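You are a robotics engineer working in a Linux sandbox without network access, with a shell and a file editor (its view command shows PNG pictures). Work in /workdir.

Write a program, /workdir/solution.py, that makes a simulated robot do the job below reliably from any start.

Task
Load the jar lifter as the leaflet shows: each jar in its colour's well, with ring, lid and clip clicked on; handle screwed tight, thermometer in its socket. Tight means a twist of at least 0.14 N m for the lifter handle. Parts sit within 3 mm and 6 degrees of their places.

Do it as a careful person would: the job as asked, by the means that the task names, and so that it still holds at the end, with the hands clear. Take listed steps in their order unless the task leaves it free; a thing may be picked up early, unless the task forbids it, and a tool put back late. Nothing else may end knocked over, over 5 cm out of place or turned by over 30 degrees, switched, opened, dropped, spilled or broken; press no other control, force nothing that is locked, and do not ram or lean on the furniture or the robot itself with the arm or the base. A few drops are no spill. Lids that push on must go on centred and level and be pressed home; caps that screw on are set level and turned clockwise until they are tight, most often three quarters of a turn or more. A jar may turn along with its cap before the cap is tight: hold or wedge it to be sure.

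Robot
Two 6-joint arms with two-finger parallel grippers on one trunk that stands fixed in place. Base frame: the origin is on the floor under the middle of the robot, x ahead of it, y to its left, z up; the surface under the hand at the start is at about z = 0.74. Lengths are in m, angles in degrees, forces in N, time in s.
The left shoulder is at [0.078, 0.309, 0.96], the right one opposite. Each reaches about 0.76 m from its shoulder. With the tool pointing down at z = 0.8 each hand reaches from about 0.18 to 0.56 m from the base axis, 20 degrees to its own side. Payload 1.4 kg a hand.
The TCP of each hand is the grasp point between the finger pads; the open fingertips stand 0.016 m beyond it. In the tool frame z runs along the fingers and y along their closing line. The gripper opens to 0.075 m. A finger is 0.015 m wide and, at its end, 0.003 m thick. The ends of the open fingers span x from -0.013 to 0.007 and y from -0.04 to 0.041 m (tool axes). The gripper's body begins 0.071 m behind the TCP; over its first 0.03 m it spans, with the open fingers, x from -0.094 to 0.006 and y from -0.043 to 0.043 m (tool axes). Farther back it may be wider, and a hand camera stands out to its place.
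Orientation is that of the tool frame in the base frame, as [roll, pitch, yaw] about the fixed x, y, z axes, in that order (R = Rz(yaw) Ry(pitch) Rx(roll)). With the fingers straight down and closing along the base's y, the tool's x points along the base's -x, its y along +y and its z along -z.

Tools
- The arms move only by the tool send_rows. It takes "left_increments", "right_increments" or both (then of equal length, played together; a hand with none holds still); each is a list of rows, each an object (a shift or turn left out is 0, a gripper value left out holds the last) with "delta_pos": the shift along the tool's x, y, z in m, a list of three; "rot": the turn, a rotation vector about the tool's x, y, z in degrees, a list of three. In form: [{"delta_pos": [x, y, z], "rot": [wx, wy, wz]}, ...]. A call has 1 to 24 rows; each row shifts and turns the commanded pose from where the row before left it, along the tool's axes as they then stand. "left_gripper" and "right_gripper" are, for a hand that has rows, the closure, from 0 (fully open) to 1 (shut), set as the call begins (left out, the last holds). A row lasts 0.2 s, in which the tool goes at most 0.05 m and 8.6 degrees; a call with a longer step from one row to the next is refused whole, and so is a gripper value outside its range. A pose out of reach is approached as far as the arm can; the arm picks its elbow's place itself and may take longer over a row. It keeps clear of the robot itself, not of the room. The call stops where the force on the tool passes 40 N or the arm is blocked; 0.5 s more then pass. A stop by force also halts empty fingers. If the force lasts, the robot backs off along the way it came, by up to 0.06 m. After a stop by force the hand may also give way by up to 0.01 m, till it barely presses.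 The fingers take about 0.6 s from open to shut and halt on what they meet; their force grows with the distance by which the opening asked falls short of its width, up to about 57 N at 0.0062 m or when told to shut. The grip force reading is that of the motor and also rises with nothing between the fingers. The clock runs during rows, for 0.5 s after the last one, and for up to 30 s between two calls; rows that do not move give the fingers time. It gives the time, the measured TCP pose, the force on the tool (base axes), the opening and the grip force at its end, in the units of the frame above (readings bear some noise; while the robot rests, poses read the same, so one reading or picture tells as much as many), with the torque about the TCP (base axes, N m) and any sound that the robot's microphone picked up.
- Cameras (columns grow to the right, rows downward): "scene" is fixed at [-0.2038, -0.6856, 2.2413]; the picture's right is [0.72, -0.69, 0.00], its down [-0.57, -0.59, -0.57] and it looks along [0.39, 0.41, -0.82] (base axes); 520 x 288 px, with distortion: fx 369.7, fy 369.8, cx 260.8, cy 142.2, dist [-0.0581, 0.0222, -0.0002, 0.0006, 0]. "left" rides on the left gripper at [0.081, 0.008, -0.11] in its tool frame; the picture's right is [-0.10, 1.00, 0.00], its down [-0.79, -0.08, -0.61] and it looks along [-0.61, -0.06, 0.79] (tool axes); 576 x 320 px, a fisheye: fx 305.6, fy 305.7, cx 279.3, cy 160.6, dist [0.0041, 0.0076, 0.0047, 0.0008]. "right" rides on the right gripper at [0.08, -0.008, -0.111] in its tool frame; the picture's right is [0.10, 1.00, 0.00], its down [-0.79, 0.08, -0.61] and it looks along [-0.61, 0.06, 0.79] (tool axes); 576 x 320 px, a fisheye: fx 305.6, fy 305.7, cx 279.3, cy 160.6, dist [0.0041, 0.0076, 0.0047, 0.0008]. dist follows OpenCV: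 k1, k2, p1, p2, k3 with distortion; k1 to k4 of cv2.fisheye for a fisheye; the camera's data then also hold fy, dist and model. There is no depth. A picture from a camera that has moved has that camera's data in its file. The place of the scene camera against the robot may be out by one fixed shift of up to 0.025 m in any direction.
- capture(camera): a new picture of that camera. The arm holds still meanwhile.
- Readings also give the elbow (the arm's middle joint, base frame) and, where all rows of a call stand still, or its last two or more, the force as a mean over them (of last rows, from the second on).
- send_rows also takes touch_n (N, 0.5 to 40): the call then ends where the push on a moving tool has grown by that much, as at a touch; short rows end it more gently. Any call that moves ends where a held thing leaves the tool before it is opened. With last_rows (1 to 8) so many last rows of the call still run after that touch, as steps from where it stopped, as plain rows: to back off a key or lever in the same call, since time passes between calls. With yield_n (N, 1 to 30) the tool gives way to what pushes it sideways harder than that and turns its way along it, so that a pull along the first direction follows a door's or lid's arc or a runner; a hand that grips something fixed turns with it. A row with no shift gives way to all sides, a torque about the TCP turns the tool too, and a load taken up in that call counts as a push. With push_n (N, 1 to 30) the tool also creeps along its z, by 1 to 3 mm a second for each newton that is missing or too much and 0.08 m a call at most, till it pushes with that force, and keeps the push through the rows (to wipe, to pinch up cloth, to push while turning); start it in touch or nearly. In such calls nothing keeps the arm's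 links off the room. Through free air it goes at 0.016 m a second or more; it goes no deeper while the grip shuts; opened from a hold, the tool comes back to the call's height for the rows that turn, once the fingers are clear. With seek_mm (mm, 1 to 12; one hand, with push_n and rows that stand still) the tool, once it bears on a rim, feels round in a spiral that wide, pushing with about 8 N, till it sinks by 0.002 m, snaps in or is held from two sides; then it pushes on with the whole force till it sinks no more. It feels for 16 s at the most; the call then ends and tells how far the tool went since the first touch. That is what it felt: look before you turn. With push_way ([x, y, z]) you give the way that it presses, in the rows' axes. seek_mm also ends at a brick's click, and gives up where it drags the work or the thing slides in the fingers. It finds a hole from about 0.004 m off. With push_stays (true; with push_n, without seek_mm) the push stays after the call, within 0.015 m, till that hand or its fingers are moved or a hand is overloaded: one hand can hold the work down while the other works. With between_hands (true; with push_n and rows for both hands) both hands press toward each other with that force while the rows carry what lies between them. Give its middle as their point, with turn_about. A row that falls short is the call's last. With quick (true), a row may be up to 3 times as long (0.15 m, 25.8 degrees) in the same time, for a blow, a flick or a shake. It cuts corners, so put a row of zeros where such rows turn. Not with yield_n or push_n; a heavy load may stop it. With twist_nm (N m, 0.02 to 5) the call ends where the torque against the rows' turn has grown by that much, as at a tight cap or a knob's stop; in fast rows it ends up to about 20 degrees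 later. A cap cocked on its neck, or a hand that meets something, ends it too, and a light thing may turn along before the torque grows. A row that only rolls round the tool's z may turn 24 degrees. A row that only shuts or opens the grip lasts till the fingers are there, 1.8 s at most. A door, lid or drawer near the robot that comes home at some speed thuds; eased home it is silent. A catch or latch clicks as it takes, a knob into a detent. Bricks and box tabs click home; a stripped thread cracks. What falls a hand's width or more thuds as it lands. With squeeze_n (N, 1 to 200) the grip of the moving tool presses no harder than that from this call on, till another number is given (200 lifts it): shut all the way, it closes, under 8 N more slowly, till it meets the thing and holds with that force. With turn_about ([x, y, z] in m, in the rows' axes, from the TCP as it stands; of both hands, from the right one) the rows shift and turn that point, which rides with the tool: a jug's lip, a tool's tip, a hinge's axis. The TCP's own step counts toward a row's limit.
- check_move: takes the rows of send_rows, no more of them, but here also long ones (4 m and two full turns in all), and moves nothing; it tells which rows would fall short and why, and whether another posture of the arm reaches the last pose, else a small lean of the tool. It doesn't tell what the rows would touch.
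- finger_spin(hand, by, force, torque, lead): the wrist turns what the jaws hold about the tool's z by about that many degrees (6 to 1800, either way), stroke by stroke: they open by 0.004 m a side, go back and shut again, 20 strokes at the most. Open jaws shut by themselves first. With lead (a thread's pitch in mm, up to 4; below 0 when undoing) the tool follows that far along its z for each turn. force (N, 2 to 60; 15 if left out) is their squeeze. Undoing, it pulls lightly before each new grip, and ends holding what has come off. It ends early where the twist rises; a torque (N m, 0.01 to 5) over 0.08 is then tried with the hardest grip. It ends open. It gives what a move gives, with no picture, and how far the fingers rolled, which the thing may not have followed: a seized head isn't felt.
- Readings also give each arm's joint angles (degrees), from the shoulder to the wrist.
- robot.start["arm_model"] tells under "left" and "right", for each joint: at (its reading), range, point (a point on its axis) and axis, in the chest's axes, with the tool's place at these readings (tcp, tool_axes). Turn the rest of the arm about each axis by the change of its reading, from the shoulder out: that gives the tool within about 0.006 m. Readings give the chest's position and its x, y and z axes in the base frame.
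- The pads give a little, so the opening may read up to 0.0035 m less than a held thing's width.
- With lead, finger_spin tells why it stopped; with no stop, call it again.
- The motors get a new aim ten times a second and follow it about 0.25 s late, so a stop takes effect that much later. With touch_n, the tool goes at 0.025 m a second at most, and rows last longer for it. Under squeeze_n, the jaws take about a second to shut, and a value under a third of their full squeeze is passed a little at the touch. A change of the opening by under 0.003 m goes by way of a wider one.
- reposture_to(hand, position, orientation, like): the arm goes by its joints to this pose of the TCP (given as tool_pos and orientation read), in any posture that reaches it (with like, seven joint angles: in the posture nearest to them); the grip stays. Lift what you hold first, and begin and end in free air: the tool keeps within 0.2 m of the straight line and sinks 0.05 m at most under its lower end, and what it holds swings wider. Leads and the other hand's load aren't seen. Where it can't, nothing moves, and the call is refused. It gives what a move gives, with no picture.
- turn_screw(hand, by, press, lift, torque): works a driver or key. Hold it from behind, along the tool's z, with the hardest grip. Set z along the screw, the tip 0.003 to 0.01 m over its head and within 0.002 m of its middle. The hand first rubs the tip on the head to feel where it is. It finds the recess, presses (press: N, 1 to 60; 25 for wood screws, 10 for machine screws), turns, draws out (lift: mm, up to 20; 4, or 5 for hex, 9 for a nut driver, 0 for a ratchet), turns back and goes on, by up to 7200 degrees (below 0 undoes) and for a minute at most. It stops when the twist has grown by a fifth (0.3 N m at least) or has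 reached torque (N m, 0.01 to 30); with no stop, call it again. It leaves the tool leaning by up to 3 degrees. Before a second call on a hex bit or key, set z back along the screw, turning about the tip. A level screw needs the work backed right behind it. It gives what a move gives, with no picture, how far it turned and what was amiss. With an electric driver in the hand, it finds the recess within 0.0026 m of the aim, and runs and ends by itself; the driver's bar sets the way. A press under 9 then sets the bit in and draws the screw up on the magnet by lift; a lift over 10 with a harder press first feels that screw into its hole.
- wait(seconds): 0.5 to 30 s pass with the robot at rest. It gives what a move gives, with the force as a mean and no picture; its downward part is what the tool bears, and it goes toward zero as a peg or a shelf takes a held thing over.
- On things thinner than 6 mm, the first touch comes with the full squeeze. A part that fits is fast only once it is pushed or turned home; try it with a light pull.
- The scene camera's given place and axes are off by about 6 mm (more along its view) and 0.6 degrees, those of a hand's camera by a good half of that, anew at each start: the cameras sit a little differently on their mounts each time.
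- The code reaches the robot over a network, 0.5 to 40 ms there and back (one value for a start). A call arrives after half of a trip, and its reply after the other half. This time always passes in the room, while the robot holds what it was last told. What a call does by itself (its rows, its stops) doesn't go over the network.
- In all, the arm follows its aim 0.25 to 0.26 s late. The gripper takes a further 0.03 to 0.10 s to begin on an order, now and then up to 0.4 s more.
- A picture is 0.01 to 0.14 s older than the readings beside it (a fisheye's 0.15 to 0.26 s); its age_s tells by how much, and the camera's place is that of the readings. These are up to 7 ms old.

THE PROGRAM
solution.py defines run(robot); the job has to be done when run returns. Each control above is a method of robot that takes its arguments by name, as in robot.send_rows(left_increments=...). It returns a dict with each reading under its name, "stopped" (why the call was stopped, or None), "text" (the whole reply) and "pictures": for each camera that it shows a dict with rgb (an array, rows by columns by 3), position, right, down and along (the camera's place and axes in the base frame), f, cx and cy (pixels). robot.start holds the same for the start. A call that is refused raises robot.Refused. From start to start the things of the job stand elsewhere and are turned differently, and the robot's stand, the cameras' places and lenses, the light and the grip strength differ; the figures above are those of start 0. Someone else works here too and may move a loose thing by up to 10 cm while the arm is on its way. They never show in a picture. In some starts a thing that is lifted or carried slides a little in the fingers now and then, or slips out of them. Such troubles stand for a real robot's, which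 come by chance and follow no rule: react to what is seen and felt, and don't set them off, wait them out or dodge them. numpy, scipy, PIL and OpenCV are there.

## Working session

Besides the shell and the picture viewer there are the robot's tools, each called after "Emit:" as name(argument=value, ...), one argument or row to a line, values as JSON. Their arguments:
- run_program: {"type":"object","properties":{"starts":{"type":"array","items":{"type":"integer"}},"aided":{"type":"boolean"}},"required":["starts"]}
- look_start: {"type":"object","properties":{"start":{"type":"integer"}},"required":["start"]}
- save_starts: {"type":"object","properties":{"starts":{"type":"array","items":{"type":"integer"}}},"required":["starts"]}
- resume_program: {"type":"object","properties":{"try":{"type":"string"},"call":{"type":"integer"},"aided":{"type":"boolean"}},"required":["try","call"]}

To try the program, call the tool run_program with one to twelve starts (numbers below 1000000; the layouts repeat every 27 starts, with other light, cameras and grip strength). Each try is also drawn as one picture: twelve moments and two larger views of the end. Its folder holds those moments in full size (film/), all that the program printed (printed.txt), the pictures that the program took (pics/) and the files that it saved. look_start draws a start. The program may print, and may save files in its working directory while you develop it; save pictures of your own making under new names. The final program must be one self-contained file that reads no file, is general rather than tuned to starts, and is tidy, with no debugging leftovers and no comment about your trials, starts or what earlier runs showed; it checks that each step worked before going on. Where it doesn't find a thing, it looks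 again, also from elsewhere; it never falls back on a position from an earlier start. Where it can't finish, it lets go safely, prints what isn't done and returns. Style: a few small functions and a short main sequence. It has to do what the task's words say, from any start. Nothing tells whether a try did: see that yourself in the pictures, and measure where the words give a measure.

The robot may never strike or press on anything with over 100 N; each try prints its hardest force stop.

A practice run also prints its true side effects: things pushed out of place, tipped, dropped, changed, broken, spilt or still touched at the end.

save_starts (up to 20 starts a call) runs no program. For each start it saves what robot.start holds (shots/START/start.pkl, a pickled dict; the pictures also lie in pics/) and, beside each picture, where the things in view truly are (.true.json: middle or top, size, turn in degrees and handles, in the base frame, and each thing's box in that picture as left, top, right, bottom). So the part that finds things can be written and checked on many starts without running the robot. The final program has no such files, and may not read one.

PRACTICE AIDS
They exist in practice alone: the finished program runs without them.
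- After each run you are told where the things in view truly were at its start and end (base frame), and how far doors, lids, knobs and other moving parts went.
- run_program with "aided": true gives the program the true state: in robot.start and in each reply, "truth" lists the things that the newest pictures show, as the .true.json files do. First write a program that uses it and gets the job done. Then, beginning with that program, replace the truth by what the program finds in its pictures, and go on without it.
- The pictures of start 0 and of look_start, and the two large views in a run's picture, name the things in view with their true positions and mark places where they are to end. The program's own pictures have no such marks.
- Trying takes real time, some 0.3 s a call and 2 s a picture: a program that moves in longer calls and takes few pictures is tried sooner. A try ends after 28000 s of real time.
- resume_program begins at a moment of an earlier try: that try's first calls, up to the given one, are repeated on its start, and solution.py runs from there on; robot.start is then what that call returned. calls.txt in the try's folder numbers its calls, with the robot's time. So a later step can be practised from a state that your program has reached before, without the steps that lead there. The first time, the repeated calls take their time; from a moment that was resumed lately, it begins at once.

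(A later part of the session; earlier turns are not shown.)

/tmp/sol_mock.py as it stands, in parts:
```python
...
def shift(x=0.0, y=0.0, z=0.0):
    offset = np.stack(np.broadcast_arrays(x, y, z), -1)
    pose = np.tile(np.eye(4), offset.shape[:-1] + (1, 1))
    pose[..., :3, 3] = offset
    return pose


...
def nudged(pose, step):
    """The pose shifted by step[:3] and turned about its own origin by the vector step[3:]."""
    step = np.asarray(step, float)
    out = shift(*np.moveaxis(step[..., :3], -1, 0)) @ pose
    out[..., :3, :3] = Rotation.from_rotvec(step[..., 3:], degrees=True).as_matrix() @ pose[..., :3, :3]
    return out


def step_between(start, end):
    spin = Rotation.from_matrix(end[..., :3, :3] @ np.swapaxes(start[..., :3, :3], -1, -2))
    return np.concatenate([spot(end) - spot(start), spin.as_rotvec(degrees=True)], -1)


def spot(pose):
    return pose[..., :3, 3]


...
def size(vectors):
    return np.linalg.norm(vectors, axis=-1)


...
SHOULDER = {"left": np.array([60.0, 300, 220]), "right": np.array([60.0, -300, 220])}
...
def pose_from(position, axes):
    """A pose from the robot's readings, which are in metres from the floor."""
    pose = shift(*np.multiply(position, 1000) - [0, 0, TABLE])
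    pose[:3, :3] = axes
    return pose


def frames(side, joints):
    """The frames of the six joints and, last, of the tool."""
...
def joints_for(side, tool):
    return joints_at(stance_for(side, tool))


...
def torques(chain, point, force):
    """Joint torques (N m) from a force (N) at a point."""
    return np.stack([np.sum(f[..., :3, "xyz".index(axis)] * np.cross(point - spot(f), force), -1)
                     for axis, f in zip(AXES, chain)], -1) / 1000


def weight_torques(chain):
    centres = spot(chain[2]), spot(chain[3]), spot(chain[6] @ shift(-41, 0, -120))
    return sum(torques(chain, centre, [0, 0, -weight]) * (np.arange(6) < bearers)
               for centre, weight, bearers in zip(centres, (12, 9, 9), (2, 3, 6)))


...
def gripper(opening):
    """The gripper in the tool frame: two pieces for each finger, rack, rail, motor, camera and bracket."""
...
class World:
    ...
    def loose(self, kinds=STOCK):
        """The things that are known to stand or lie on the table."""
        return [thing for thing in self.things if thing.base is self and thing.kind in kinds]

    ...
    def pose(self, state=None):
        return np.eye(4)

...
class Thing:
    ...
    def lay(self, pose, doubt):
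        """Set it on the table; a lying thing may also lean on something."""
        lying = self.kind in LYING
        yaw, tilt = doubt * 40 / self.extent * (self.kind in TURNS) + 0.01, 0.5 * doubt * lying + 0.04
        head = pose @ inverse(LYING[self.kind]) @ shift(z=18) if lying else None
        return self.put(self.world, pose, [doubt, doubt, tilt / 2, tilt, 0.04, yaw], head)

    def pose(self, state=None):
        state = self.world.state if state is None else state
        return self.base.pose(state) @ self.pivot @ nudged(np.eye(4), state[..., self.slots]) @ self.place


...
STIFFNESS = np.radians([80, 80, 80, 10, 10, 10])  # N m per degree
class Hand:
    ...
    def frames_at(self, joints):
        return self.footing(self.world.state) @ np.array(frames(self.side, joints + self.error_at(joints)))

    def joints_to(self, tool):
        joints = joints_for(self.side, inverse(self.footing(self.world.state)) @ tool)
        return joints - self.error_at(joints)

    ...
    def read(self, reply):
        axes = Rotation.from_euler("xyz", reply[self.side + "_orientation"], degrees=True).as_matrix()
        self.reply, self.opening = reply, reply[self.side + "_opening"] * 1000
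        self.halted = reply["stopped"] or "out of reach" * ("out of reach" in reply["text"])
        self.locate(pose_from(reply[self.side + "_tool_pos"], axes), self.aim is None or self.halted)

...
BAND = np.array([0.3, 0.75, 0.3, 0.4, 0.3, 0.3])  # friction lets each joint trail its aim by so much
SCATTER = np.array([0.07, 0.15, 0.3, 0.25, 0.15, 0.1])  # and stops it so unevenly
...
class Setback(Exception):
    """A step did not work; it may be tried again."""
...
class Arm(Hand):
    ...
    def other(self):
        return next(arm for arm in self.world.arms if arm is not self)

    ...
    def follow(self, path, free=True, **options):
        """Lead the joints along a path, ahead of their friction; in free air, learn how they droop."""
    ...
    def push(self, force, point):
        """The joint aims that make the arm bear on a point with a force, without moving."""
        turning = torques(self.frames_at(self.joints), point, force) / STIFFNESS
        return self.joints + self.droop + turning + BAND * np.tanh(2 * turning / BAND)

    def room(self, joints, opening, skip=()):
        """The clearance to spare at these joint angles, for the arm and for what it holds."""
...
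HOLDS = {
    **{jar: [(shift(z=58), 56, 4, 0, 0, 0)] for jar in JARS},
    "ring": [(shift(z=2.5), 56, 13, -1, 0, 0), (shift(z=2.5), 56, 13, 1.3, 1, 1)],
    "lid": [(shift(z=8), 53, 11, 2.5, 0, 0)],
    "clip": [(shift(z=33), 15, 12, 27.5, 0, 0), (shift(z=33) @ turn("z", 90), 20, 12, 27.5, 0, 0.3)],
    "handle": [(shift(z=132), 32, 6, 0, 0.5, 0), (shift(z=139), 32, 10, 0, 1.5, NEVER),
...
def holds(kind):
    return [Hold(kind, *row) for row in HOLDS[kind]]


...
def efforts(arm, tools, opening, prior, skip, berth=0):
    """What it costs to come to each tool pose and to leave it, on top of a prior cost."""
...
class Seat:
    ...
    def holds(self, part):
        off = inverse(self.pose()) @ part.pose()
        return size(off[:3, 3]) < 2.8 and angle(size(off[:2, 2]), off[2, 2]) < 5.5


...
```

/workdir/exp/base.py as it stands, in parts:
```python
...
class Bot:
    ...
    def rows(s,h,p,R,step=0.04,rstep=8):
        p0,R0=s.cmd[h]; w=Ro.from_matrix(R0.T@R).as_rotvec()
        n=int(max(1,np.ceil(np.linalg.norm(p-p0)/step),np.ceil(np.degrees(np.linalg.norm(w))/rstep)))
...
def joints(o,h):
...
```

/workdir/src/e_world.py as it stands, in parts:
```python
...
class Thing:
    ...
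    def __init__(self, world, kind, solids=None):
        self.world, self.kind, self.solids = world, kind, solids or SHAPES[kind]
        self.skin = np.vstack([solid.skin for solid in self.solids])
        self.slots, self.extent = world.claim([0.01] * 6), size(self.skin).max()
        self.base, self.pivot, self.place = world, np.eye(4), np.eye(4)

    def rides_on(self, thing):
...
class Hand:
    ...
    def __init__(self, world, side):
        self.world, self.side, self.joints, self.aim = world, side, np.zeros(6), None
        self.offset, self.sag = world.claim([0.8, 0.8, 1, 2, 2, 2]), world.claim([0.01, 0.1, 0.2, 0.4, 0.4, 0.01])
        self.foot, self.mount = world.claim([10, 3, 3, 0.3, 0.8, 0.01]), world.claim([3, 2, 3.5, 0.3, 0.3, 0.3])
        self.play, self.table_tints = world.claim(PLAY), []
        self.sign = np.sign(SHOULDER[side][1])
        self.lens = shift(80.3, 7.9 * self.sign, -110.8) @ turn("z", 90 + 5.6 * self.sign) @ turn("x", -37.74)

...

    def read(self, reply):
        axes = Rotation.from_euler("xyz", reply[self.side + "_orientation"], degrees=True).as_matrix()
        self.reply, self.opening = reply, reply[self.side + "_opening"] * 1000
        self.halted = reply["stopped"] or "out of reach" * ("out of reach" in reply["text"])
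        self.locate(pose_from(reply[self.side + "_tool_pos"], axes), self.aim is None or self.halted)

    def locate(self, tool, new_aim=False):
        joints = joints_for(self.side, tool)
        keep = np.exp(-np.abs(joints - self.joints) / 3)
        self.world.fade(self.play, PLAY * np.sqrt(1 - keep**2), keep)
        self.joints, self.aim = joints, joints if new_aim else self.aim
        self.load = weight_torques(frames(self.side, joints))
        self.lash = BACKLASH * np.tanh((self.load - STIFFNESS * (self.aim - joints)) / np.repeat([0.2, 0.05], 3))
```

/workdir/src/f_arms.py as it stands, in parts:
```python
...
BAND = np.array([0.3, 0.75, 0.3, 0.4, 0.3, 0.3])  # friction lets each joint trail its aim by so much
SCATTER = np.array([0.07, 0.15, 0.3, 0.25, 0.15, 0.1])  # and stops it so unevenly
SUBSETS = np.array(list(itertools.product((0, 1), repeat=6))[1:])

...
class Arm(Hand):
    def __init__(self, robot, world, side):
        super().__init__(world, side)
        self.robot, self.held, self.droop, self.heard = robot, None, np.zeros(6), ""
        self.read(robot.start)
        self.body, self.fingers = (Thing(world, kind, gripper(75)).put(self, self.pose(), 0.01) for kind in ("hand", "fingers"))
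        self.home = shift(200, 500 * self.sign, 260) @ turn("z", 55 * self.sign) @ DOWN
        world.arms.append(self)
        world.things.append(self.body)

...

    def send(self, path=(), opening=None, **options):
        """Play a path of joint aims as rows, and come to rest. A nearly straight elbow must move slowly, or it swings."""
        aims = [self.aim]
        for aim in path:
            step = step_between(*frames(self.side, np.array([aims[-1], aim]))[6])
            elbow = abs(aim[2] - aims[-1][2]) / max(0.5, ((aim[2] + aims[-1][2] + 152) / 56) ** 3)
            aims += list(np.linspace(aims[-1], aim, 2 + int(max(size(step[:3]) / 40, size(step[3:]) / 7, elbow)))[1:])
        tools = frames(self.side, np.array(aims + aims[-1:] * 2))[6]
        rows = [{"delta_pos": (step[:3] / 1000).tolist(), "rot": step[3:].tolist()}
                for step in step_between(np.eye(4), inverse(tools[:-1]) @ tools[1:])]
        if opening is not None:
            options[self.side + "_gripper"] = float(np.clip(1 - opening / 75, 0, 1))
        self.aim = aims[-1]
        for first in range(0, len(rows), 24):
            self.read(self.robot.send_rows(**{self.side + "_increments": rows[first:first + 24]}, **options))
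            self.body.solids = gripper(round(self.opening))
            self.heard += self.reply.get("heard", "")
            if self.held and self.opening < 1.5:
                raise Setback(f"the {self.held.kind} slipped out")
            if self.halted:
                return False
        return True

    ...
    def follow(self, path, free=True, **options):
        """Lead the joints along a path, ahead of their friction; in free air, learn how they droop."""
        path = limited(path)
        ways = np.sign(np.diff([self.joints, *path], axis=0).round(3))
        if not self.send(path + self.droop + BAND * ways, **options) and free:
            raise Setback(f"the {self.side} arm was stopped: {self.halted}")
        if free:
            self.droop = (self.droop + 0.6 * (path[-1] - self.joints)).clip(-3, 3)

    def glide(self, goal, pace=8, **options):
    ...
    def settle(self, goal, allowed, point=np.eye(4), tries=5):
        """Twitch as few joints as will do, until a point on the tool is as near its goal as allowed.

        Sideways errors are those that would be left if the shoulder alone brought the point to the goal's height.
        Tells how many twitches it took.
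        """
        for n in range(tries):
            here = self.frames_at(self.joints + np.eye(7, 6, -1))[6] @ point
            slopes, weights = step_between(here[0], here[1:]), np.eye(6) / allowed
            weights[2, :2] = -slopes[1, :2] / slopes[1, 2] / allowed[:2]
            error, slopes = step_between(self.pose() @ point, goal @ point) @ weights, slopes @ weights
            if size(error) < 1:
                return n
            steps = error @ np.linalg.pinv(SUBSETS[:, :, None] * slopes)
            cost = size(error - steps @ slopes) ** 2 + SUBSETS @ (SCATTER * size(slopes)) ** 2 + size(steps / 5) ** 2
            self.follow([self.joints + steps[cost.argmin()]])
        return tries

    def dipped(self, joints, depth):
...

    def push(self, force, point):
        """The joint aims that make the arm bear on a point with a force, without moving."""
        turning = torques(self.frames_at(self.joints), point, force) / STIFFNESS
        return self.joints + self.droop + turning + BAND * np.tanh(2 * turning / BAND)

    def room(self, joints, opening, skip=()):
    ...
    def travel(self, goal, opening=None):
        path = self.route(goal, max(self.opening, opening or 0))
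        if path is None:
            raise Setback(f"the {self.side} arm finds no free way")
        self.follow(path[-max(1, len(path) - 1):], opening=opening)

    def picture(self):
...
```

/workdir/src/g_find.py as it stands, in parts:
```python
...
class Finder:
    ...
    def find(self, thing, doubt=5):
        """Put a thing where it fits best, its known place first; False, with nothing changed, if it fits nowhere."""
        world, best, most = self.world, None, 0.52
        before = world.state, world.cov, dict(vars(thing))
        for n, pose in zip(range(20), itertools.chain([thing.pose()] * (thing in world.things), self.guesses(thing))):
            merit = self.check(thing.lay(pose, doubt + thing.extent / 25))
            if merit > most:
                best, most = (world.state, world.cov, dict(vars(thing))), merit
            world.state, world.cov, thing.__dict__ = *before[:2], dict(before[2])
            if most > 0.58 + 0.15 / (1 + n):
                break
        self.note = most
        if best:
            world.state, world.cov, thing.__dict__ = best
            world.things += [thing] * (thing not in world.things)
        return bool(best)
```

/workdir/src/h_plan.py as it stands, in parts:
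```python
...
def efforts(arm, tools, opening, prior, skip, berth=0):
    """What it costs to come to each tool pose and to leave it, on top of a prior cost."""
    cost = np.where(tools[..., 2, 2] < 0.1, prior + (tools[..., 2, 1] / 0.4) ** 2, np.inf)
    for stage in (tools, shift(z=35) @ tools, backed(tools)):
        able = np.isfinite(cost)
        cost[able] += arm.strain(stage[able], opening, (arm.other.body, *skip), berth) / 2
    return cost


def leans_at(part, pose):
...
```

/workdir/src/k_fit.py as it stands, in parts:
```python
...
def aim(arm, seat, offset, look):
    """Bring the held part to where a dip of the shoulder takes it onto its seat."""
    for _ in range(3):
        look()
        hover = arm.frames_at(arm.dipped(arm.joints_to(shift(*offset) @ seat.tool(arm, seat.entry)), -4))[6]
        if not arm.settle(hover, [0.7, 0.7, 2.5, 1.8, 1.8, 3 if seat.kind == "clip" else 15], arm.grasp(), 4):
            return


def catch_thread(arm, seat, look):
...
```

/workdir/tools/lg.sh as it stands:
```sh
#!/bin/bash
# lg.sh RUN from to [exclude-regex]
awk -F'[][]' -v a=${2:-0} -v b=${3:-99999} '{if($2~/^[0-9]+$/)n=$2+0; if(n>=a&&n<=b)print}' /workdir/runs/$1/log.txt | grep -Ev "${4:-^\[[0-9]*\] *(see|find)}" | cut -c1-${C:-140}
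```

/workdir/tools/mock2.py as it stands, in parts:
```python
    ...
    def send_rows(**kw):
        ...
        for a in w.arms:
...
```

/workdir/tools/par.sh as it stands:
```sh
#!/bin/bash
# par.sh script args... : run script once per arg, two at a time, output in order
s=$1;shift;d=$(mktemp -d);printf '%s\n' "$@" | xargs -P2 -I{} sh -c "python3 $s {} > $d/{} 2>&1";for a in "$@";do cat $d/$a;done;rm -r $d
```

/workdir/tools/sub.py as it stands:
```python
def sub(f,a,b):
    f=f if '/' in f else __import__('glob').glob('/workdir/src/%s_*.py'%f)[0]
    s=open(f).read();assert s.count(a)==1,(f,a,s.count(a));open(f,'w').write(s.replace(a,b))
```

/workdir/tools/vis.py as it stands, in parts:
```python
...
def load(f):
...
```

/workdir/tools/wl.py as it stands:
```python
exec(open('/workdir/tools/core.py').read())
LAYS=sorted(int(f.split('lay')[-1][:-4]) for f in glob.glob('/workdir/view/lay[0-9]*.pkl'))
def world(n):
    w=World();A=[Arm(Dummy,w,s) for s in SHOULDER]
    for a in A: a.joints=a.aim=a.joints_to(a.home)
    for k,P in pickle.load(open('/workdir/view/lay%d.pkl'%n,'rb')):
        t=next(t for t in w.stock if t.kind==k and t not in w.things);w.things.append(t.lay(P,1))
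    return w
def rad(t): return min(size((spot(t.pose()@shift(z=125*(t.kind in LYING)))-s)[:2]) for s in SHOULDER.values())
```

```bash
cd /workdir && for r in 1 7 11; do echo == $r; grep -E "STROKE|heard" runs/023_start$r/log.txt | sed 's/err\[[^]]*\]//' | awk 'NR<=2||NR>=11' | cut -c1-125 | head -26; done; ls runs/023_start7 | grep -v snap; cat runs/023_start7/printed.txt
```

```text
== 1
[194] STROKE F [1, 5, 6, 5, 6, 5, 2, 1] [-1.9 0.9 -0.1] [-1.8 0.0 30.5]  at[506 42 103] t0/0.0 y94 [506 42 21] t0/0.0 y-83
[206] STROKE F [-9, 7, 5, 4, 2, 0, 6, -1] [-1.2 -0.1 -0.8] [-1.9 0.1 30.2]  at[506 42 103] t0/0.0 y-15 [506 42 21] t0/0.0 y-8
[323] STROKE F [5, -2, 8, 4, 5, 2, 8, 1] [-3.0 1.5 -0.3] [-1.8 -0.1 29.2]  at[506 42 100] t0/0.0 y88 [506 42 21] t0/0.0 y-83
[335] STROKE F [-2, 3, 4, 2, 5, 0, 2, -2] [-3.4 1.3 0.2] [-1.8 -0.1 29.2]  at[506 42 100] t0/0.0 y-16 [506 42 21] t0/0.0 y-83
[349] STROKE F [2, 6, 4, 5, 7, 20, 16, 1] [-2.7 0.7 -0.2] [-1.7 -0.2 29.2]  at[506 42 99] t0/0.0 y-124 [506 42 21] t0/0.0 y-8
[362] STROKE T [3, 17, 9, 14, 17, 26, 20, 2] [-3.6 0.8 0.4] [-1.7 -0.2 29.3]  at[506 42 99] t0/0.1 y151 [506 42 21] t0/0.0 y-
[376] STROKE F [3, 20, 12, 15, 18, 20, 18, 2] [-2.2 0.6 -0.2] [-1.7 -0.3 29.4]  at[506 42 99] t0/0.1 y151 [506 42 21] t0/0.0 
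[388] STROKE F [5, 17, 10, 12, 13, 23, 16, 0] [-3.9 1.1 -0.1] [-1.7 -0.4 29.4]  at[506 42 99] t0/0.1 y151 [506 42 21] t0/0.0 
[400] STROKE F [1, 12, 6, 14, 17, 15, 17, 2] [-3.2 0.6 0.1] [-1.7 -0.4 29.4]  at[506 42 99] t0/0.1 y151 [506 42 21] t0/0.0 y-
[412] STROKE F [5, 13, 12, 12, 15, 16, 13, 2] [-3.4 1.4 -0.3] [-1.6 -0.4 29.5]  at[506 42 99] t0/0.1 y151 [506 42 21] t0/0.0 
[425] STROKE F [-2, 12, 10, 12, 20, 18, 15, 7] [-3.8 1.0 0.3] [-1.6 -0.5 29.5]  at[506 42 99] t0/0.1 y151 [506 42 21] t0/0.0 
[438] STROKE F [-4, 15, 5, 14, 19, 21, 12, 11] [-2.8 0.6 0.3] [-1.6 -0.5 29.5]  at[506 42 99] t0/0.1 y151 [506 42 21] t0/0.0 
[450] STROKE T [1, 14, 9, 16, 22, 24, 3] [-0.9 -0.4 0.6] [-1.6 -0.6 29.6]  at[506 42 99] t0/0.1 y151 [506 42 21] t0/0.1 y-83
[462] STROKE F [2, 21, 10, 9, 18, 18, 13, -1] [-3.1 1.0 -0.1] [-1.6 -0.6 29.6]  at[506 42 99] t0/0.1 y151 [506 42 21] t0/0.1 
[475] STROKE F [1, 13, 7, 16, 19, 24, 17, 2] [-2.8 0.8 0.6] [-1.6 -0.7 29.7]  at[506 42 99] t0/0.1 y151 [506 42 21] t0/0.1 y-
[488] STROKE F [-1, 20, 7, 11, 17, 16, 18, -4] [-3.2 1.1 0.1] [-1.6 -0.7 29.7]  at[506 42 99] t0/0.1 y151 [506 42 21] t0/0.1 
[500] STROKE F [4, 11, 9, 14, 21, 18, 12, 2] [-2.2 0.1 0.0] [-1.6 -0.7 29.7]  at[506 42 99] t0/0.1 y151 [506 42 21] t0/0.1 y-
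[556] STROKE F [1, 14, 15, 17, 25, 15, 12, -4] [-3.8 1.0 0.2] [-0.1 -0.3 26.8]  at[506 42 99] t0/0.0 y151 [506 42 21] t0/0.1 
[570] STROKE F [-9, 17, 17, 17, 18, 18, 9, -6] [-3.7 1.0 -0.2] [-0.1 -0.3 26.7]  at[506 42 99] t0/0.0 y151 [506 42 21] t0/0.0
[583] STROKE F [7, 8, 15, 16, 16, 13, 6, -4] [-1.7 0.2 -0.4] [-0.2 -0.4 26.7]  at[505 42 99] t0/0.0 y150 [505 42 21] t0/0.0 y
[592] STROKE T [1, 10, 12, 21, 21, 0] [-1.9 0.5 0.4] [-0.2 -0.4 26.7]  at[506 42 99] t0/0.0 y150 [506 42 21] t0/0.0 y-84
== 7
[228] STROKE F [-1, 7, 3, 7, 4, 3, 5, 5, 3] [-0.7 1.1 -0.3] [-0.0 -0.0 30.3]  at[344 23 103] t0/0.0 y142 [344 23 21] t0/0.0 y
[243] STROKE F [2, 7, 5, 1, 5, 5, 7, 1, -1] [-0.5 1.4 0.2] [-0.0 0.0 30.2]  at[344 23 103] t0/0.1 y15 [344 23 21] t0/0.0 y-10
[371] STROKE F [4, 4, 7, 5, 7, 5, 1, 4, 2] [-2.0 1.3 -0.1] [0.1 0.0 29.4]  at[344 23 100] t0/0.0 y-34 [344 23 21] t0/0.0 y-10
[385] STROKE F [-3, 8, 17, 11, 17, 17, 18, 6, 1] [-1.2 1.7 0.1] [0.1 0.0 29.4]  at[344 23 99] t0/0.0 y-161 [344 23 21] t0/0.0
[397] STROKE T [8, 14, 12, 13, 21, 21, 2] [-1.2 1.6 0.5] [0.1 0.0 29.4]  at[344 23 99] t0/0.0 y168 [344 23 21] t0/0.0 y-104
[409] STROKE F [8, 8, 11, 9, 22, 18, 12, 12, -3] [-1.0 1.5 -0.0] [0.1 -0.0 29.4]  at[344 23 99] t0/0.0 y167 [344 23 21] t0/0.
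[424] STROKE F [5, 10, 8, 13, 16, 18, 9, 8, -1] [-1.3 1.0 -0.5] [0.1 -0.0 29.4]  at[344 23 99] t0/0.0 y167 [344 23 21] t0/0.0
[440] STROKE F [-2, 4, 11, 16, 18, 15, 6, 8, 0] [-0.6 1.9 0.2] [0.1 -0.0 29.4]  at[344 23 99] t0/0.0 y167 [344 23 21] t0/0.0 
[454] STROKE F [7, 9, 13, 19, 22, 15, 12, 13, 3] [-0.6 1.1 1.0] [0.1 -0.1 29.5]  at[344 23 99] t0/0.0 y167 [344 23 21] t0/0.0
[470] STROKE F [6, 15, 11, 16, 19, 21, 9, 7, -5] [-1.2 1.6 0.1] [0.1 -0.1 29.5]  at[344 23 99] t0/0.0 y167 [344 23 21] t0/0.0
[483] STROKE T [3, 10, 9, 12, 24, 20, 9] [-1.1 1.1 0.1] [0.2 -0.1 29.5]  at[344 23 99] t0/0.1 y167 [344 23 21] t0/0.0 y-104
[498] STROKE F [0, 15, 11, 19, 18, 23, 14, 7, -4] [-1.4 1.9 0.2] [0.2 -0.1 29.5]  at[344 22 99] t0/0.1 y167 [344 22 21] t0/0.
[512] STROKE F [6, 11, 10, 15, 17, 25, 10, 13, -6] [-0.7 1.2 0.4] [0.2 -0.1 29.5]  at[344 22 99] t0/0.1 y167 [344 22 21] t0/0
[567] STROKE F [1, 14, 14, 18, 18, 17, 12, 11, 2] [-0.8 2.8 0.2] [0.0 0.1 26.3]  at[344 22 99] t0/0.1 y167 [344 22 21] t0/0.0
[583] STROKE F [-6, 13, 12, 19, 25, 17, 8, 11, -2] [-1.0 1.4 0.2] [0.1 0.2 26.3]  at[344 22 99] t0/0.1 y167 [344 22 21] t0/0.
[598] STROKE F [6, 12, 6, 14, 15, 18, 10, 11, -3] [-1.0 1.4 0.0] [0.0 0.1 26.3]  at[344 22 99] t0/0.0 y167 [344 22 21] t0/0.0
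[612] STROKE F [8, 9, 12, 13, 12, 17, 8, 8, -1] [-0.1 0.7 0.8] [0.0 0.1 26.4]  at[344 22 99] t0/0.1 y167 [344 22 21] t0/0.0 y
[627] STROKE F [2, 9, 6, 8, 16, 15, 7, 9, -3] [-1.7 1.7 -0.2] [0.0 0.1 26.3]  at[344 22 99] t0/0.1 y167 [344 22 21] t0/0.0 y-
[641] STROKE F [2, 11, 11, 12, 19, 21, 9, 8, 0] [-0.1 1.1 0.3] [0.0 0.1 26.4]  at[344 22 99] t0/0.1 y167 [344 22 21] t0/0.0 y
[657] STROKE F [10, 11, 15, 17, 17, 16, 9, 10, 5] [-0.9 1.2 0.3] [0.1 0.1 26.4]  at[344 22 99] t0/0.1 y167 [344 22 21] t0/0.0
[672] STROKE F [6, 8, 14, 15, 17, 21, 19, 9, -2] [-1.2 1.5 -0.0] [0.1 0.1 26.4]  at[344 22 99] t0/0.1 y167 [344 22 21] t0/0.0
[686] STROKE F [7, 9, 6, 17, 15, 14, 9, 8, -1] [-0.7 2.0 -0.3] [0.1 0.1 26.4]  at[344 22 99] t0/0.1 y167 [344 22 21] t0/0.0 y
[701] STROKE F [2, 8, 13, 16, 14, 16, 9, 8, 1] [-1.2 1.3 -0.1] [0.1 0.1 26.4]  at[344 22 99] t0/0.1 y167 [344 22 21] t0/0.0 y
[715] STROKE F [-7, 11, 10, 15, 15, 16, 9, 6, 0] [-0.7 1.5 0.2] [0.1 0.1 26.4]  at[344 22 99] t0/0.1 y167 [344 22 21] t0/0.0 
[727] STROKE T [5, 12, 12, 17, 21, 25, 10] [-1.4 0.5 -0.2] [0.1 0.1 26.4]  at[344 22 99] t0/0.1 y167 [344 22 21] t0/0.0 y-105
[1137]  !! ['heard: snap']
== 11
[237] STROKE F [-6, 8, 6, 1, 4, 4, 5, -2] [-1.2 -1.6 -0.1] [-0.5 -0.5 29.6]  at[463 -5 103] t0/0.1 y90 [463 -5 21] t0/0.0 y-9
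[251] STROKE F [1, 4, 8, 8, 7, 6, 5, 3] [-1.7 -2.2 -0.2] [-0.5 -0.5 29.3]  at[463 -5 103] t0/0.1 y-19 [463 -5 21] t0/0.0 y-91
[367] STROKE F [3, 2, 7, 2, 2, 5, 7, 1] [-1.8 -2.3 0.0] [-0.1 -0.4 28.2]  at[463 -5 100] t0/0.1 y86 [463 -5 21] t0/0.1 y-91
[380] STROKE F [-2, 3, 0, -1, 6, -1, 4, -2] [-1.1 -1.4 0.0] [-0.1 -0.4 28.1]  at[463 -5 100] t0/0.1 y-19 [463 -5 21] t0/0.1 y
[393] STROKE F [-1, 6, 1, 10, 20, 16, 19, 3] [-2.4 -1.9 -0.2] [-0.1 -0.4 28.0]  at[463 -5 99] t0/0.1 y-123 [463 -5 21] t0/0.1
[405] STROKE F [0, 15, 6, 13, 13, 17, 18, 7] [-1.4 -1.7 -0.1] [-0.0 -0.4 28.0]  at[463 -5 99] t0/0.1 y156 [463 -5 21] t0/0.1 
[418] STROKE F [3, 12, 7, 7, 14, 14, 18, 4] [-1.4 -1.7 -0.3] [-0.0 -0.4 28.0]  at[463 -5 99] t0/0.1 y156 [463 -5 21] t0/0.1 y
[431] STROKE F [7, 22, 7, 5, 12, 12, 15, 6] [-2.6 -2.2 -0.1] [0.0 -0.4 27.9]  at[463 -5 99] t0/0.1 y156 [463 -5 21] t0/0.1 y-
[444] STROKE F [5, 15, 7, 5, 8, 13, 8, 7] [-2.1 -2.9 0.0] [0.0 -0.4 27.8]  at[463 -5 99] t0/0.1 y156 [463 -5 21] t0/0.1 y-91
[456] STROKE F [-6, 12, 4, 5, 8, 16, 11, 8] [-1.9 -2.6 0.2] [0.0 -0.4 27.7]  at[463 -5 99] t0/0.1 y156 [463 -5 21] t0/0.1 y-9
[470] STROKE F [4, 18, 14, 10, 9, 10, 12, -3] [-3.2 -2.6 0.1] [0.1 -0.5 27.7]  at[463 -5 99] t0/0.1 y156 [463 -5 21] t0/0.1 y
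[482] STROKE F [-2, 19, 14, 7, 8, 16, 18, 4] [-0.8 -1.5 -0.1] [0.1 -0.5 27.6]  at[463 -5 99] t0/0.1 y156 [463 -5 21] t0/0.1 y
[496] STROKE F [4, 18, 6, 6, 14, 16, 13, 5] [-2.4 -1.9 0.1] [0.1 -0.5 27.5]  at[463 -5 99] t0/0.1 y156 [463 -5 21] t0/0.1 y-9
[508] STROKE F [-1, 18, 8, 8, 9, 12, 13, 5] [-2.2 -2.4 -0.1] [0.1 -0.5 27.5]  at[463 -5 99] t0/0.1 y156 [463 -5 21] t0/0.1 y-
[521] STROKE F [0, 21, 8, 6, 14, 17, 13, 3] [-2.0 -2.6 0.1] [0.1 -0.5 27.4]  at[463 -5 99] t0/0.1 y156 [463 -5 21] t0/0.1 y-9
[534] STROKE F [0, 14, 7, 7, 15, 12, 11, 3] [0.3 -0.1 -0.1] [0.1 -0.5 27.3]  at[463 -5 99] t0/0.1 y156 [463 -5 21] t0/0.1 y-9
[548] STROKE F [5, 11, 9, 5, 16, 18, 13, 7] [-1.9 -2.3 -0.1] [0.1 -0.5 27.2]  at[463 -5 99] t0/0.1 y156 [463 -5 21] t0/0.1 y-
[607] STROKE F [3, 15, 7, 7, 11, 14, 8, 3] [-2.0 -2.7 0.1] [-0.1 -0.0 26.2]  at[463 -5 99] t0/0.1 y155 [463 -5 21] t0/0.1 y-9
[618] STROKE F [-1, 21, 9, 9, 13, 14, 16, 5] [-2.4 -2.3 0.1] [0.0 -0.1 26.1]  at[463 -5 99] t0/0.1 y155 [463 -5 21] t0/0.1 y-
[629] STROKE F [1, 23, 13, 4, 11, 14, 15, 6] [-1.9 -2.8 -0.1] [0.1 -0.1 26.1]  at[463 -5 99] t0/0.1 y155 [463 -5 21] t0/0.1 y
[643] STROKE F [-5, 19, 11, 3, 8, 11, 14, 4] [-1.9 -2.3 -0.1] [0.2 -0.1 26.1]  at[463 -5 99] t0/0.1 y155 [463 -5 21] t0/0.1 y
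[655] STROKE F [-1, 25, 9, 6, 12, 17, 14, 9] [-1.1 -1.5 -0.0] [0.2 -0.1 26.1]  at[463 -5 99] t0/0.1 y155 [463 -5 21] t0/0.1 y
[669] STROKE T [6, 19, 17, 8, 14, 20, 22, 12] [-1.9 -2.8 0.0] [0.2 -0.1 26.1]  at[463 -5 99] t0/0.1 y155 [463 -5 21] t0/0.1 y
[1340]  !! ['heard: snap']
[1411]  !! ['heard: snap']
[1497]  !! ['heard: snap']
calls.txt
film
film.png
log.pkl
log.txt
pics
printed.txt
solution.py
Setback: the right arm was stopped: out of reach
Setback: the handle doesn't get tight
Setback: the left arm was stopped: out of reach
Setback: the left arm was stopped: out of reach
The lifter is loaded.
```

```bash
cd /workdir && grep -l crack runs/*/log.txt runs/*/printed.txt; cat > tools/g3.py <<'E'
exec(open('/workdir/tools/wl.py').read())
n,k=sys.argv[1].split(':');w=world(int(n));t=max((t for t in w.loose() if t.kind.startswith(k)),key=rad);out=[]
B=w.loose(['block'])[0];P=B.pose();way=(SHOULDER['right']-spot(P))*[1,1,0];way/=size(way);skip=w.loose(HOLDS)
for d in (0,20,38,2000):
  o=[];B.lay(shift(*way*d)@P,1)
  for h,row in zip(holds(t.kind),HOLDS[t.kind]):
    c,a=min(((efforts(a,t.pose()@h.tools,h.opening,0*h.carrying,skip),a) for a in w.arms),key=lambda x:x[0].min())
    if np.isfinite(c.min()):
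        T=t.pose()@h.tools.reshape(-1,4,4)[c.argmin()];q=a.joints_to(T)
        o.append((c.min()+(h.width in(24,13))*9,'w%dz%d c%.1f cant%.0f j%.0f rm%.0f'%(h.width,row[0][2,3],c.min(),np.degrees(np.arcsin(abs(T[2,1]))),q[2],a.room(q,h.opening,(a.other.body,*skip)))))
  out.append(', '.join(s for c,s in sorted(o)[:2]))
print(n,k,'r%d'%rad(t),' || '.join(out))
E
tools/par.sh tools/g3.py 2:h 6:h 10:h 19:h 18:h 20:h 5:h 9:t 22:t 25:t 20:t 12:lid 0:lid 15:lid; tools/lg.sh 023_start23 60 104 NOTHING | tail -32
```

```text
2 h r644 w24z134 c0.1 cant6 j-43 rm9 || w24z134 c0.1 cant6 j-43 rm12 || w24z134 c0.2 cant6 j-48 rm8 || w24z134 c0.1 cant6 j-28 rm16
6 h r619 w24z134 c0.4 cant4 j-49 rm2 || w14z95 c1.6 cant24 j-49 rm0, w24z134 c0.0 cant4 j-30 rm10 || w14z95 c1.5 cant24 j-47 rm0, w24z134 c0.0 cant4 j-34 rm13 || w14z95 c1.5 cant24 j-47 rm0, w24z134 c0.0 cant4 j-18 rm15
10 h r628 w24z134 c0.2 cant5 j-35 rm4 || w14z95 c1.9 cant25 j-55 rm0, w24z134 c0.1 cant5 j-35 rm14 || w14z95 c1.9 cant25 j-55 rm0, w24z134 c0.1 cant5 j-44 rm10 || w14z95 c1.9 cant25 j-55 rm0, w24z134 c0.0 cant5 j-22 rm15
19 h r632 w24z134 c0.2 cant5 j-47 rm5 || w14z95 c1.8 cant27 j-47 rm0, w24z134 c0.1 cant5 j-30 rm12 || w14z95 c1.8 cant27 j-47 rm0, w24z134 c0.1 cant5 j-37 rm12 || w14z95 c1.8 cant27 j-47 rm0, w24z134 c0.0 cant5 j-18 rm16
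18 h r715  ||  ||  || 
20 h r627  || w14z35 c1.0 cant19 j-52 rm3, w14z55 c1.2 cant19 j-52 rm1 || w14z35 c0.9 cant19 j-51 rm4, w14z55 c1.0 cant19 j-52 rm5 || w14z35 c0.9 cant19 j-51 rm4, w14z55 c1.0 cant19 j-52 rm5
5 h r728  ||  ||  || 
9 t r702  ||  ||  || 
22 t r695 w6z90 c3.5 cant41 j-60 rm2 || w6z90 c3.5 cant41 j-60 rm2, w6z72 c3.9 cant47 j-49 rm0 || w6z90 c3.5 cant41 j-60 rm2, w6z72 c3.9 cant47 j-49 rm0 || w6z90 c3.5 cant41 j-60 rm2, w6z72 c3.9 cant47 j-49 rm0
25 t r698 w6z72 c3.3 cant42 j-53 rm1, w6z90 c3.4 cant42 j-53 rm1 || w6z90 c3.3 cant42 j-53 rm2, w6z72 c3.3 cant42 j-53 rm1 || w6z90 c3.3 cant42 j-53 rm2, w6z72 c3.3 cant42 j-53 rm1 || w6z90 c3.0 cant42 j-51 rm4, w6z72 c3.2 cant42 j-50 rm2
20 t r676 w6z90 c0.1 cant0 j-47 rm5, w6z72 c0.2 cant0 j-36 rm3 || w6z90 c0.1 cant0 j-47 rm5, w6z72 c0.2 cant0 j-36 rm3 || w6z90 c0.1 cant0 j-47 rm5, w6z72 c0.2 cant0 j-36 rm3 || w6z90 c0.1 cant0 j-47 rm5, w6z72 c0.2 cant0 j-36 rm3
12 lid r657  ||  ||  || w53z8 c0.3 cant0 j-39 rm2
0 lid r681  ||  ||  || 
15 lid r688  ||  ||  || 
[70] find ring1 T 0.90 err[-5.5 -3.5 -0.0] at[485 -69 22] t0/0.0 y-90
[70] find ring2 T 0.86 err[-7.7 -4.1 -0.0] at[485 -155 22] t0/0.0 y-90
[70] find ring0 T 0.86 err[-8.5 -3.8 -0.0] at[485 -241 22] t0/0.0 y-90
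[70] find board T 0.75 err[-6.6 -0.8 -0.0] at[485 -155 12] t0/0.0 y-90
[70] find block T 0.32 [667 -100 0]
[70] find gooseberry jar T 0.65 err[-12.7 -2.3 0.5] at[632 410 41] t0/0.0 y-121
[70] find apricot jar T 0.00 err[-25.5 -9.4 0.5] at[731 459 41] t0/0.0 y-3
[70] find plum jar T 0.67 err[-15.7 -1.8 0.5] at[604 277 41] t0/0.0 y-151
[70] find lid0 T 0.82 err[-14.1 -2.4 0.5] at[447 -329 7] t0/0.0 y94
[70] find lid1 T 0.79 err[-12.9 -1.2 0.5] at[699 -304 7] t0/0.0 y88
[70] find lid2 T 0.65 err[-13.7 -2.8 0.5] at[569 -58 7] t0/0.0 y-94
[70] find handle T 0.69 err[-15.0 -1.3 0.0] at[701 141 12] t86/85.6 y-32
[70] find clip1 T 0.70 err[-13.0 -3.8 -0.0] at[469 480 19] t0/0.0 y27
[70] find clip2 T 0.69 err[-12.6 -3.4 0.0] at[496 300 19] t0/0.0 y-115
[70] find clip0 T 0.00 err[-11.1 -2.7 -0.0] at[320 306 19] t0/0.0 y-99
[70] find thermometer T 0.72 err[-11.8 -2.4 -0.5] at[272 -99 12] t82/82.9 y31
[70] > fill [handle/lift]
[70] > pick handle <L w24 lean7 c1.5> 0
[77]  see L handle T m0.67 c0.52 s1.00 z1.2 [1.0 0.5 -0.7 -0.0 0.0] err[-11.6 -1.9 -0.5] at[701 141 12] t86/85.6 y-32
[79]  see L handle T m0.66 c0.49 s1.00 z2.5 [-0.2 -0.5 0.2 -0.0 0.0] err[-11.9 -2.3 -0.3] at[701 141 12] t86/85.6 y-32
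[79]  see L lifter None m0.98 c1.00 s0.11 z0.9 [0.0 0.0 0.0 0.0 0.0] err[-11.3 -3.2 -0.0] at[504 99 21] t0/0.0 y-88
[79]  see L lid2 T m0.84 c0.79 s0.68 z0.5 [0.1 0.1 0.0 -0.0 0.0] err[-11.7 -3.2 0.5] at[569 -58 7] t0/0.0 y-94
[85]  see L handle T m0.64 c0.47 s0.97 z0.8 [-0.0 0.1 0.1 0.0 -0.0] err[-12.0 -2.3 -0.4] at[701 141 12] t86/85.6 y-32
[90]  see L handle T m0.66 c0.48 s0.97 z1.2 [-0.0 -0.1 0.1 0.0 -0.0] err[-12.1 -2.4 -0.3] at[701 141 12] t86/85.6 y-32
[95]  see L handle T m0.59 c0.51 s0.98 z1.2 [-0.0 0.1 0.1 0.0 -0.0] err[-12.1 -2.3 -0.2] at[701 141 12] t86/85.7 y-32
[98]  see L handle F m0.42 c0.66 s0.89 z1.0 [0.0 0.0 0.0 0.0 0.0] err[-18.0 5.8 8.6] at[700 137 35] t79/85.5 y-43
[98]  see L handle T m0.47 c0.63 s0.88 z2.0 [9.0 -7.9 -5.7 -1.7 0.4] err[-11.8 -0.2 5.1] at[700 137 35] t79/83.8 y-43
[98]  see L lid2 T m0.79 c0.79 s1.00 z2.4 [0.1 -0.0 0.0 -0.0 0.0] err[-11.5 -3.3 0.5] at[569 -58 7] t0/0.0 y-94
[98] > put_down L 
[100]  !! stopped in row 15 (left hand): the held thing left the tool; the commanded pose is now the ['heard: thud']
[100] SETBACK put_down the handle slipped out
[100] > recover 
```

```bash
cd /workdir && cat tools/tr.py tools/slide.py; cat > tools/mv.py <<'E'
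# mv.py RUN: things that moved while resting on the table
import sys,glob,gzip,pickle,numpy as np
for run in sorted(glob.glob('/workdir/runs/%s*'%sys.argv[1])):
    last={};out=[]
    for f in sorted(glob.glob(run+'/snap*.pkl')):
        n=int(f[-8:-4]);T=pickle.load(gzip.open(f))['truth']
        for t in T:
            k=t['name'];c=np.array(t['centre'])*1000-[0,0,740]
            if k in('rubber ring','bottling lid','spring clip'):
                K=last.setdefault(k,[])
                if c[2]<23 and not any(np.linalg.norm(c-p)<12 for p in K):
                    K.append(c)
                    if len(K)>3: out.append('%s@%d'%(k[-4:],n))
            elif c[2]<{'lifter handle':20,'bottling thermometer':20}.get(k,43):
                if k in last and np.linalg.norm(c-last[k][1])>12: out.append('%s@%d-%d:%d'%(k[-6:],last[k][0],n,np.linalg.norm(c-last[k][1])))
                last[k]=n,c
            else: last.pop(k,0)
    print(run.split('/')[-1],n,' '.join(out))
E
python3 tools/mv.py 023; python3 tools/mv.py 019; python3 tools/mv.py 018
```

```text
exec(open('/workdir/tools/core.py').read())
run,name=sys.argv[1:3];last=None
for n in snaps(run):
    for t in pickle.load(gzip.open('/workdir/runs/%s/snap%04d.pkl'%(run,n)))['truth']:
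        if name in t['name']:
            s='%d %d %d y%.0f t%s'%(*(np.array(t['centre'])*1000-[0,0,740]).round(),t['yaw'],t['tilt'])
            if s!=last: print('[%d]'%n,s,end=' | ')
            last=s
print()
# true position of the held part's centre in the (calibrated) tool frame per picture; prints jumps
exec(open('/workdir/tools/core.py').read())
for run in sys.argv[1:]:
    last=None;print(run,end=' ')
    for n in snaps(run):
        d=pickle.load(gzip.open('/workdir/runs/%s/snap%04d.pkl'%(run,n)))
        if not any(a['held'] for a in d['arms']): last=None;continue
        w=unfreeze(d,Dummy);a=next(a for a in w.arms if a.held);g=a.grasp()@shift(z=HOLDS[a.held.kind][0][0][2,3])
        if last is None: print('\n ',n,nm(a.held),end=' ');first=g
        elif size(step_between(last,g))>1.5: print('[%d]'%n,step_between(last,g).round(1),end=' ')
        last=g
    print()
023_start1 886 lifter@11-13:68
023_start11 2203 lifter@789-791:13 lifter@791-797:85 ometer@791-797:66 clip@1373 clip@1454 ometer@1515-1528:54
023_start23 385 
023_start7 1363 
019_start10 167 handle@73-80:17
019_start20 159 
019_start25 598 ometer@566-575:129
019_start6 142 
019_start8 917 
018_start1 91 
018_start13 84 
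018_start21 63 
018_start24 128 
018_start3 260 
018_start5 121 
```

```bash
cd /workdir && cp -r src bak/src_023 && cat > /tmp/ed.py <<'E'
exec(open('/workdir/tools/sub.py').read())
# ---- arms
sub('f','SCATTER = np.array([0.07, 0.15, 0.3, 0.25, 0.15, 0.1])','SCATTER = np.array([0.13, 0.15, 0.3, 0.3, 0.25, 0.2])')
sub('f','''        self.robot, self.held, self.droop, self.heard = robot, None, np.zeros(6), ""
        self.read(robot.start)
''','''        self.robot, self.held, self.chances, self.heard = robot, None, 0, ""
        self.read(robot.start, True)
''')
sub('f','''    def send(self, path=(), opening=None, **options):''','''    def read(self, reply, halted):
        """Take in a reply. After a halt, the robot commands the pose that it measures."""
        axes = Rotation.from_euler("xyz", reply[self.side + "_orientation"], degrees=True).as_matrix()
        tool = pose_from(reply[self.side + "_tool_pos"], axes)
        self.reply, self.opening = reply, reply[self.side + "_opening"] * 1000
        self.heard += reply.get("heard") or ""
        if halted:
            self.command, self.aim, self.droop = tool, joints_for(self.side, tool), np.zeros(6)
        self.locate(tool)

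    def send(self, path=(), opening=None, **options):''')
sub('f','''        tools = frames(self.side, np.array(aims + aims[-1:] * 2))[6]
''','''        tools = np.array([self.command, *nudged(frames(self.side, np.array(aims[1:] + aims[-1:] * 2))[6], self.droop)])
''')
sub('f','''        self.aim = aims[-1]
        for first in range(0, len(rows), 24):
            self.read(self.robot.send_rows(**{self.side + "_increments": rows[first:first + 24]}, **options))
            self.body.solids = gripper(round(self.opening))
            self.heard += self.reply.get("heard", "")
            if self.held and self.opening < 1.5:
                raise Setback(f"the {self.held.kind} slipped out")
            if self.halted:
                return False
''','''        self.aim, self.command = aims[-1], tools[-1]
        for first in range(0, len(rows), 24):
            reply = self.robot.send_rows(**{self.side + "_increments": rows[first:first + 24]}, **options)
            halted = reply["stopped"] or "out of reach" in reply["text"]
            self.read(reply, halted)
            self.body.solids = gripper(round(self.opening))
            if self.held and self.opening < 1.5:
                raise Setback(f"the {self.held.kind} slipped out")
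            if halted:
                return False
''')
sub('f','''        if not self.send(path + self.droop + BAND * ways, **options) and free:
            raise Setback(f"the {self.side} arm was stopped: {self.halted}")
        if free:
            self.droop = (self.droop + 0.6 * (path[-1] - self.joints)).clip(-3, 3)
''','''        arrived = self.send(path + BAND * ways, **options)
        if free and self.reply["stopped"]:
            raise Setback(f"the {self.side} arm {self.reply['stopped']}")
        if free and arrived:
            lag = step_between(*frames(self.side, np.array([self.joints, path[-1]]))[6])
            self.droop = np.clip(self.droop + np.clip(0.6 * lag, -DROOP / 4, DROOP / 4), -DROOP, DROOP)
        return arrived
''')
sub('f','''SUBSETS =''','''DROOP = np.repeat([16, 3.5], 3)  # the most by which the tool comes to rest off its command
SUBSETS =''')
sub('f','''            if size(error) < 1:
                return n
            steps = error @ np.linalg.pinv(SUBSETS[:, :, None] * slopes)
            cost = size(error - steps @ slopes) ** 2 + SUBSETS @ (SCATTER * size(slopes)) ** 2 + size(steps / 5) ** 2
''','''            steps = error @ np.linalg.pinv(SUBSETS[:, :, None] * slopes)
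            cost = size(error - steps @ slopes) ** 2 + SUBSETS @ (SCATTER * size(slopes)) ** 2 + size(steps / 5) ** 2
            if error @ error < max(1, min(cost.min() / 2, 3)):
                return n
''')
sub('f','''    def push(self, force, point):
        """The joint aims that make the arm bear on a point with a force, without moving."""
        turning = torques(self.frames_at(self.joints), point, force) / STIFFNESS
        return self.joints + self.droop + turning + BAND * np.tanh(2 * turning / BAND)
''','''    def windup(self, force, point):
        """How far the joints' aims must lead them for the arm to bear on a point with a force."""
        return torques(self.frames_at(self.joints), point, force) / STIFFNESS

    def press(self, force, point):
        lead = self.windup([0, 0, -force], point)
        self.send(np.linspace(self.aim, self.joints + lead + BAND * np.tanh(2 * lead / BAND), 4)[1:])
''')
sub('f','''        return cost

    def route''','''        return cost + ((joints[..., 2] + 35).clip(None, 0) / 20) ** 2

    def route''')
sub('f','''        path = self.route(goal, max(self.opening, opening or 0))
        if path is None:
            raise Setback(f"the {self.side} arm finds no free way")
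        self.follow(path[-max(1, len(path) - 1):], opening=opening)
''','''        for _ in range(3):
            path = self.route(goal, max(self.opening, opening or 0))
            if path is None:
                raise Setback(f"the {self.side} arm finds no free way")
            if self.follow(path[-max(1, len(path) - 1):], opening=opening):
                return
''')
sub('e','''    def read(self, reply):
        axes = Rotation.from_euler("xyz", reply[self.side + "_orientation"], degrees=True).as_matrix()
        self.reply, self.opening = reply, reply[self.side + "_opening"] * 1000
        self.halted = reply["stopped"] or "out of reach" * ("out of reach" in reply["text"])
        self.locate(pose_from(reply[self.side + "_tool_pos"], axes), self.aim is None or self.halted)

    def locate(self, tool, new_aim=False):''','''    def locate(self, tool):''')
sub('e','''        self.joints, self.aim = joints, joints if new_aim else self.aim
        self.load = weight_torques(frames(self.side, joints))
''','''        self.joints, self.load = joints, weight_torques(frames(self.side, joints))
''')
sub('e','world, side, np.zeros(6), None','world, side, np.zeros(6), np.zeros(6)')
sub('e','''        self.base, self.pivot, self.place = world, np.eye(4), np.eye(4)
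''','''        self.base, self.pivot, self.place, self.shoves = world, np.eye(4), np.eye(4), 0
''')
sub('g','''        self.note = most
''','')
E
python3 /tmp/ed.py; grep -h "stopped\|out of reach" runs/023*/log.txt | cut -c1-260 | sort | uniq | head -12
```

```text
[100]  !! stopped in row 15 (left hand): the held thing left the tool; the commanded pose is now the ['heard: thud']
[137] SETBACK rake the handle is out of reach
[1518]  !! stopped in row 2 (right hand): the held thing left the tool; the commanded pose is now the []
[168]  !! ['right hand out of reach, approached as far as the arm can: row 19 (row 19: joint 4 at its end (1 is at the shoulder); short by 0.012 m and 3.0 degrees)']
[168] SETBACK tighten the right arm was stopped: out of reach
[173] SETBACK rake the handle is out of reach
[208] SETBACK rake the handle is out of reach
[2125] SETBACK rake the thermometer is out of reach
[244] SETBACK rake the handle is out of reach
[280] SETBACK rake the handle is out of reach
[316] SETBACK rake the handle is out of reach
[352] SETBACK rake the handle is out of reach
```

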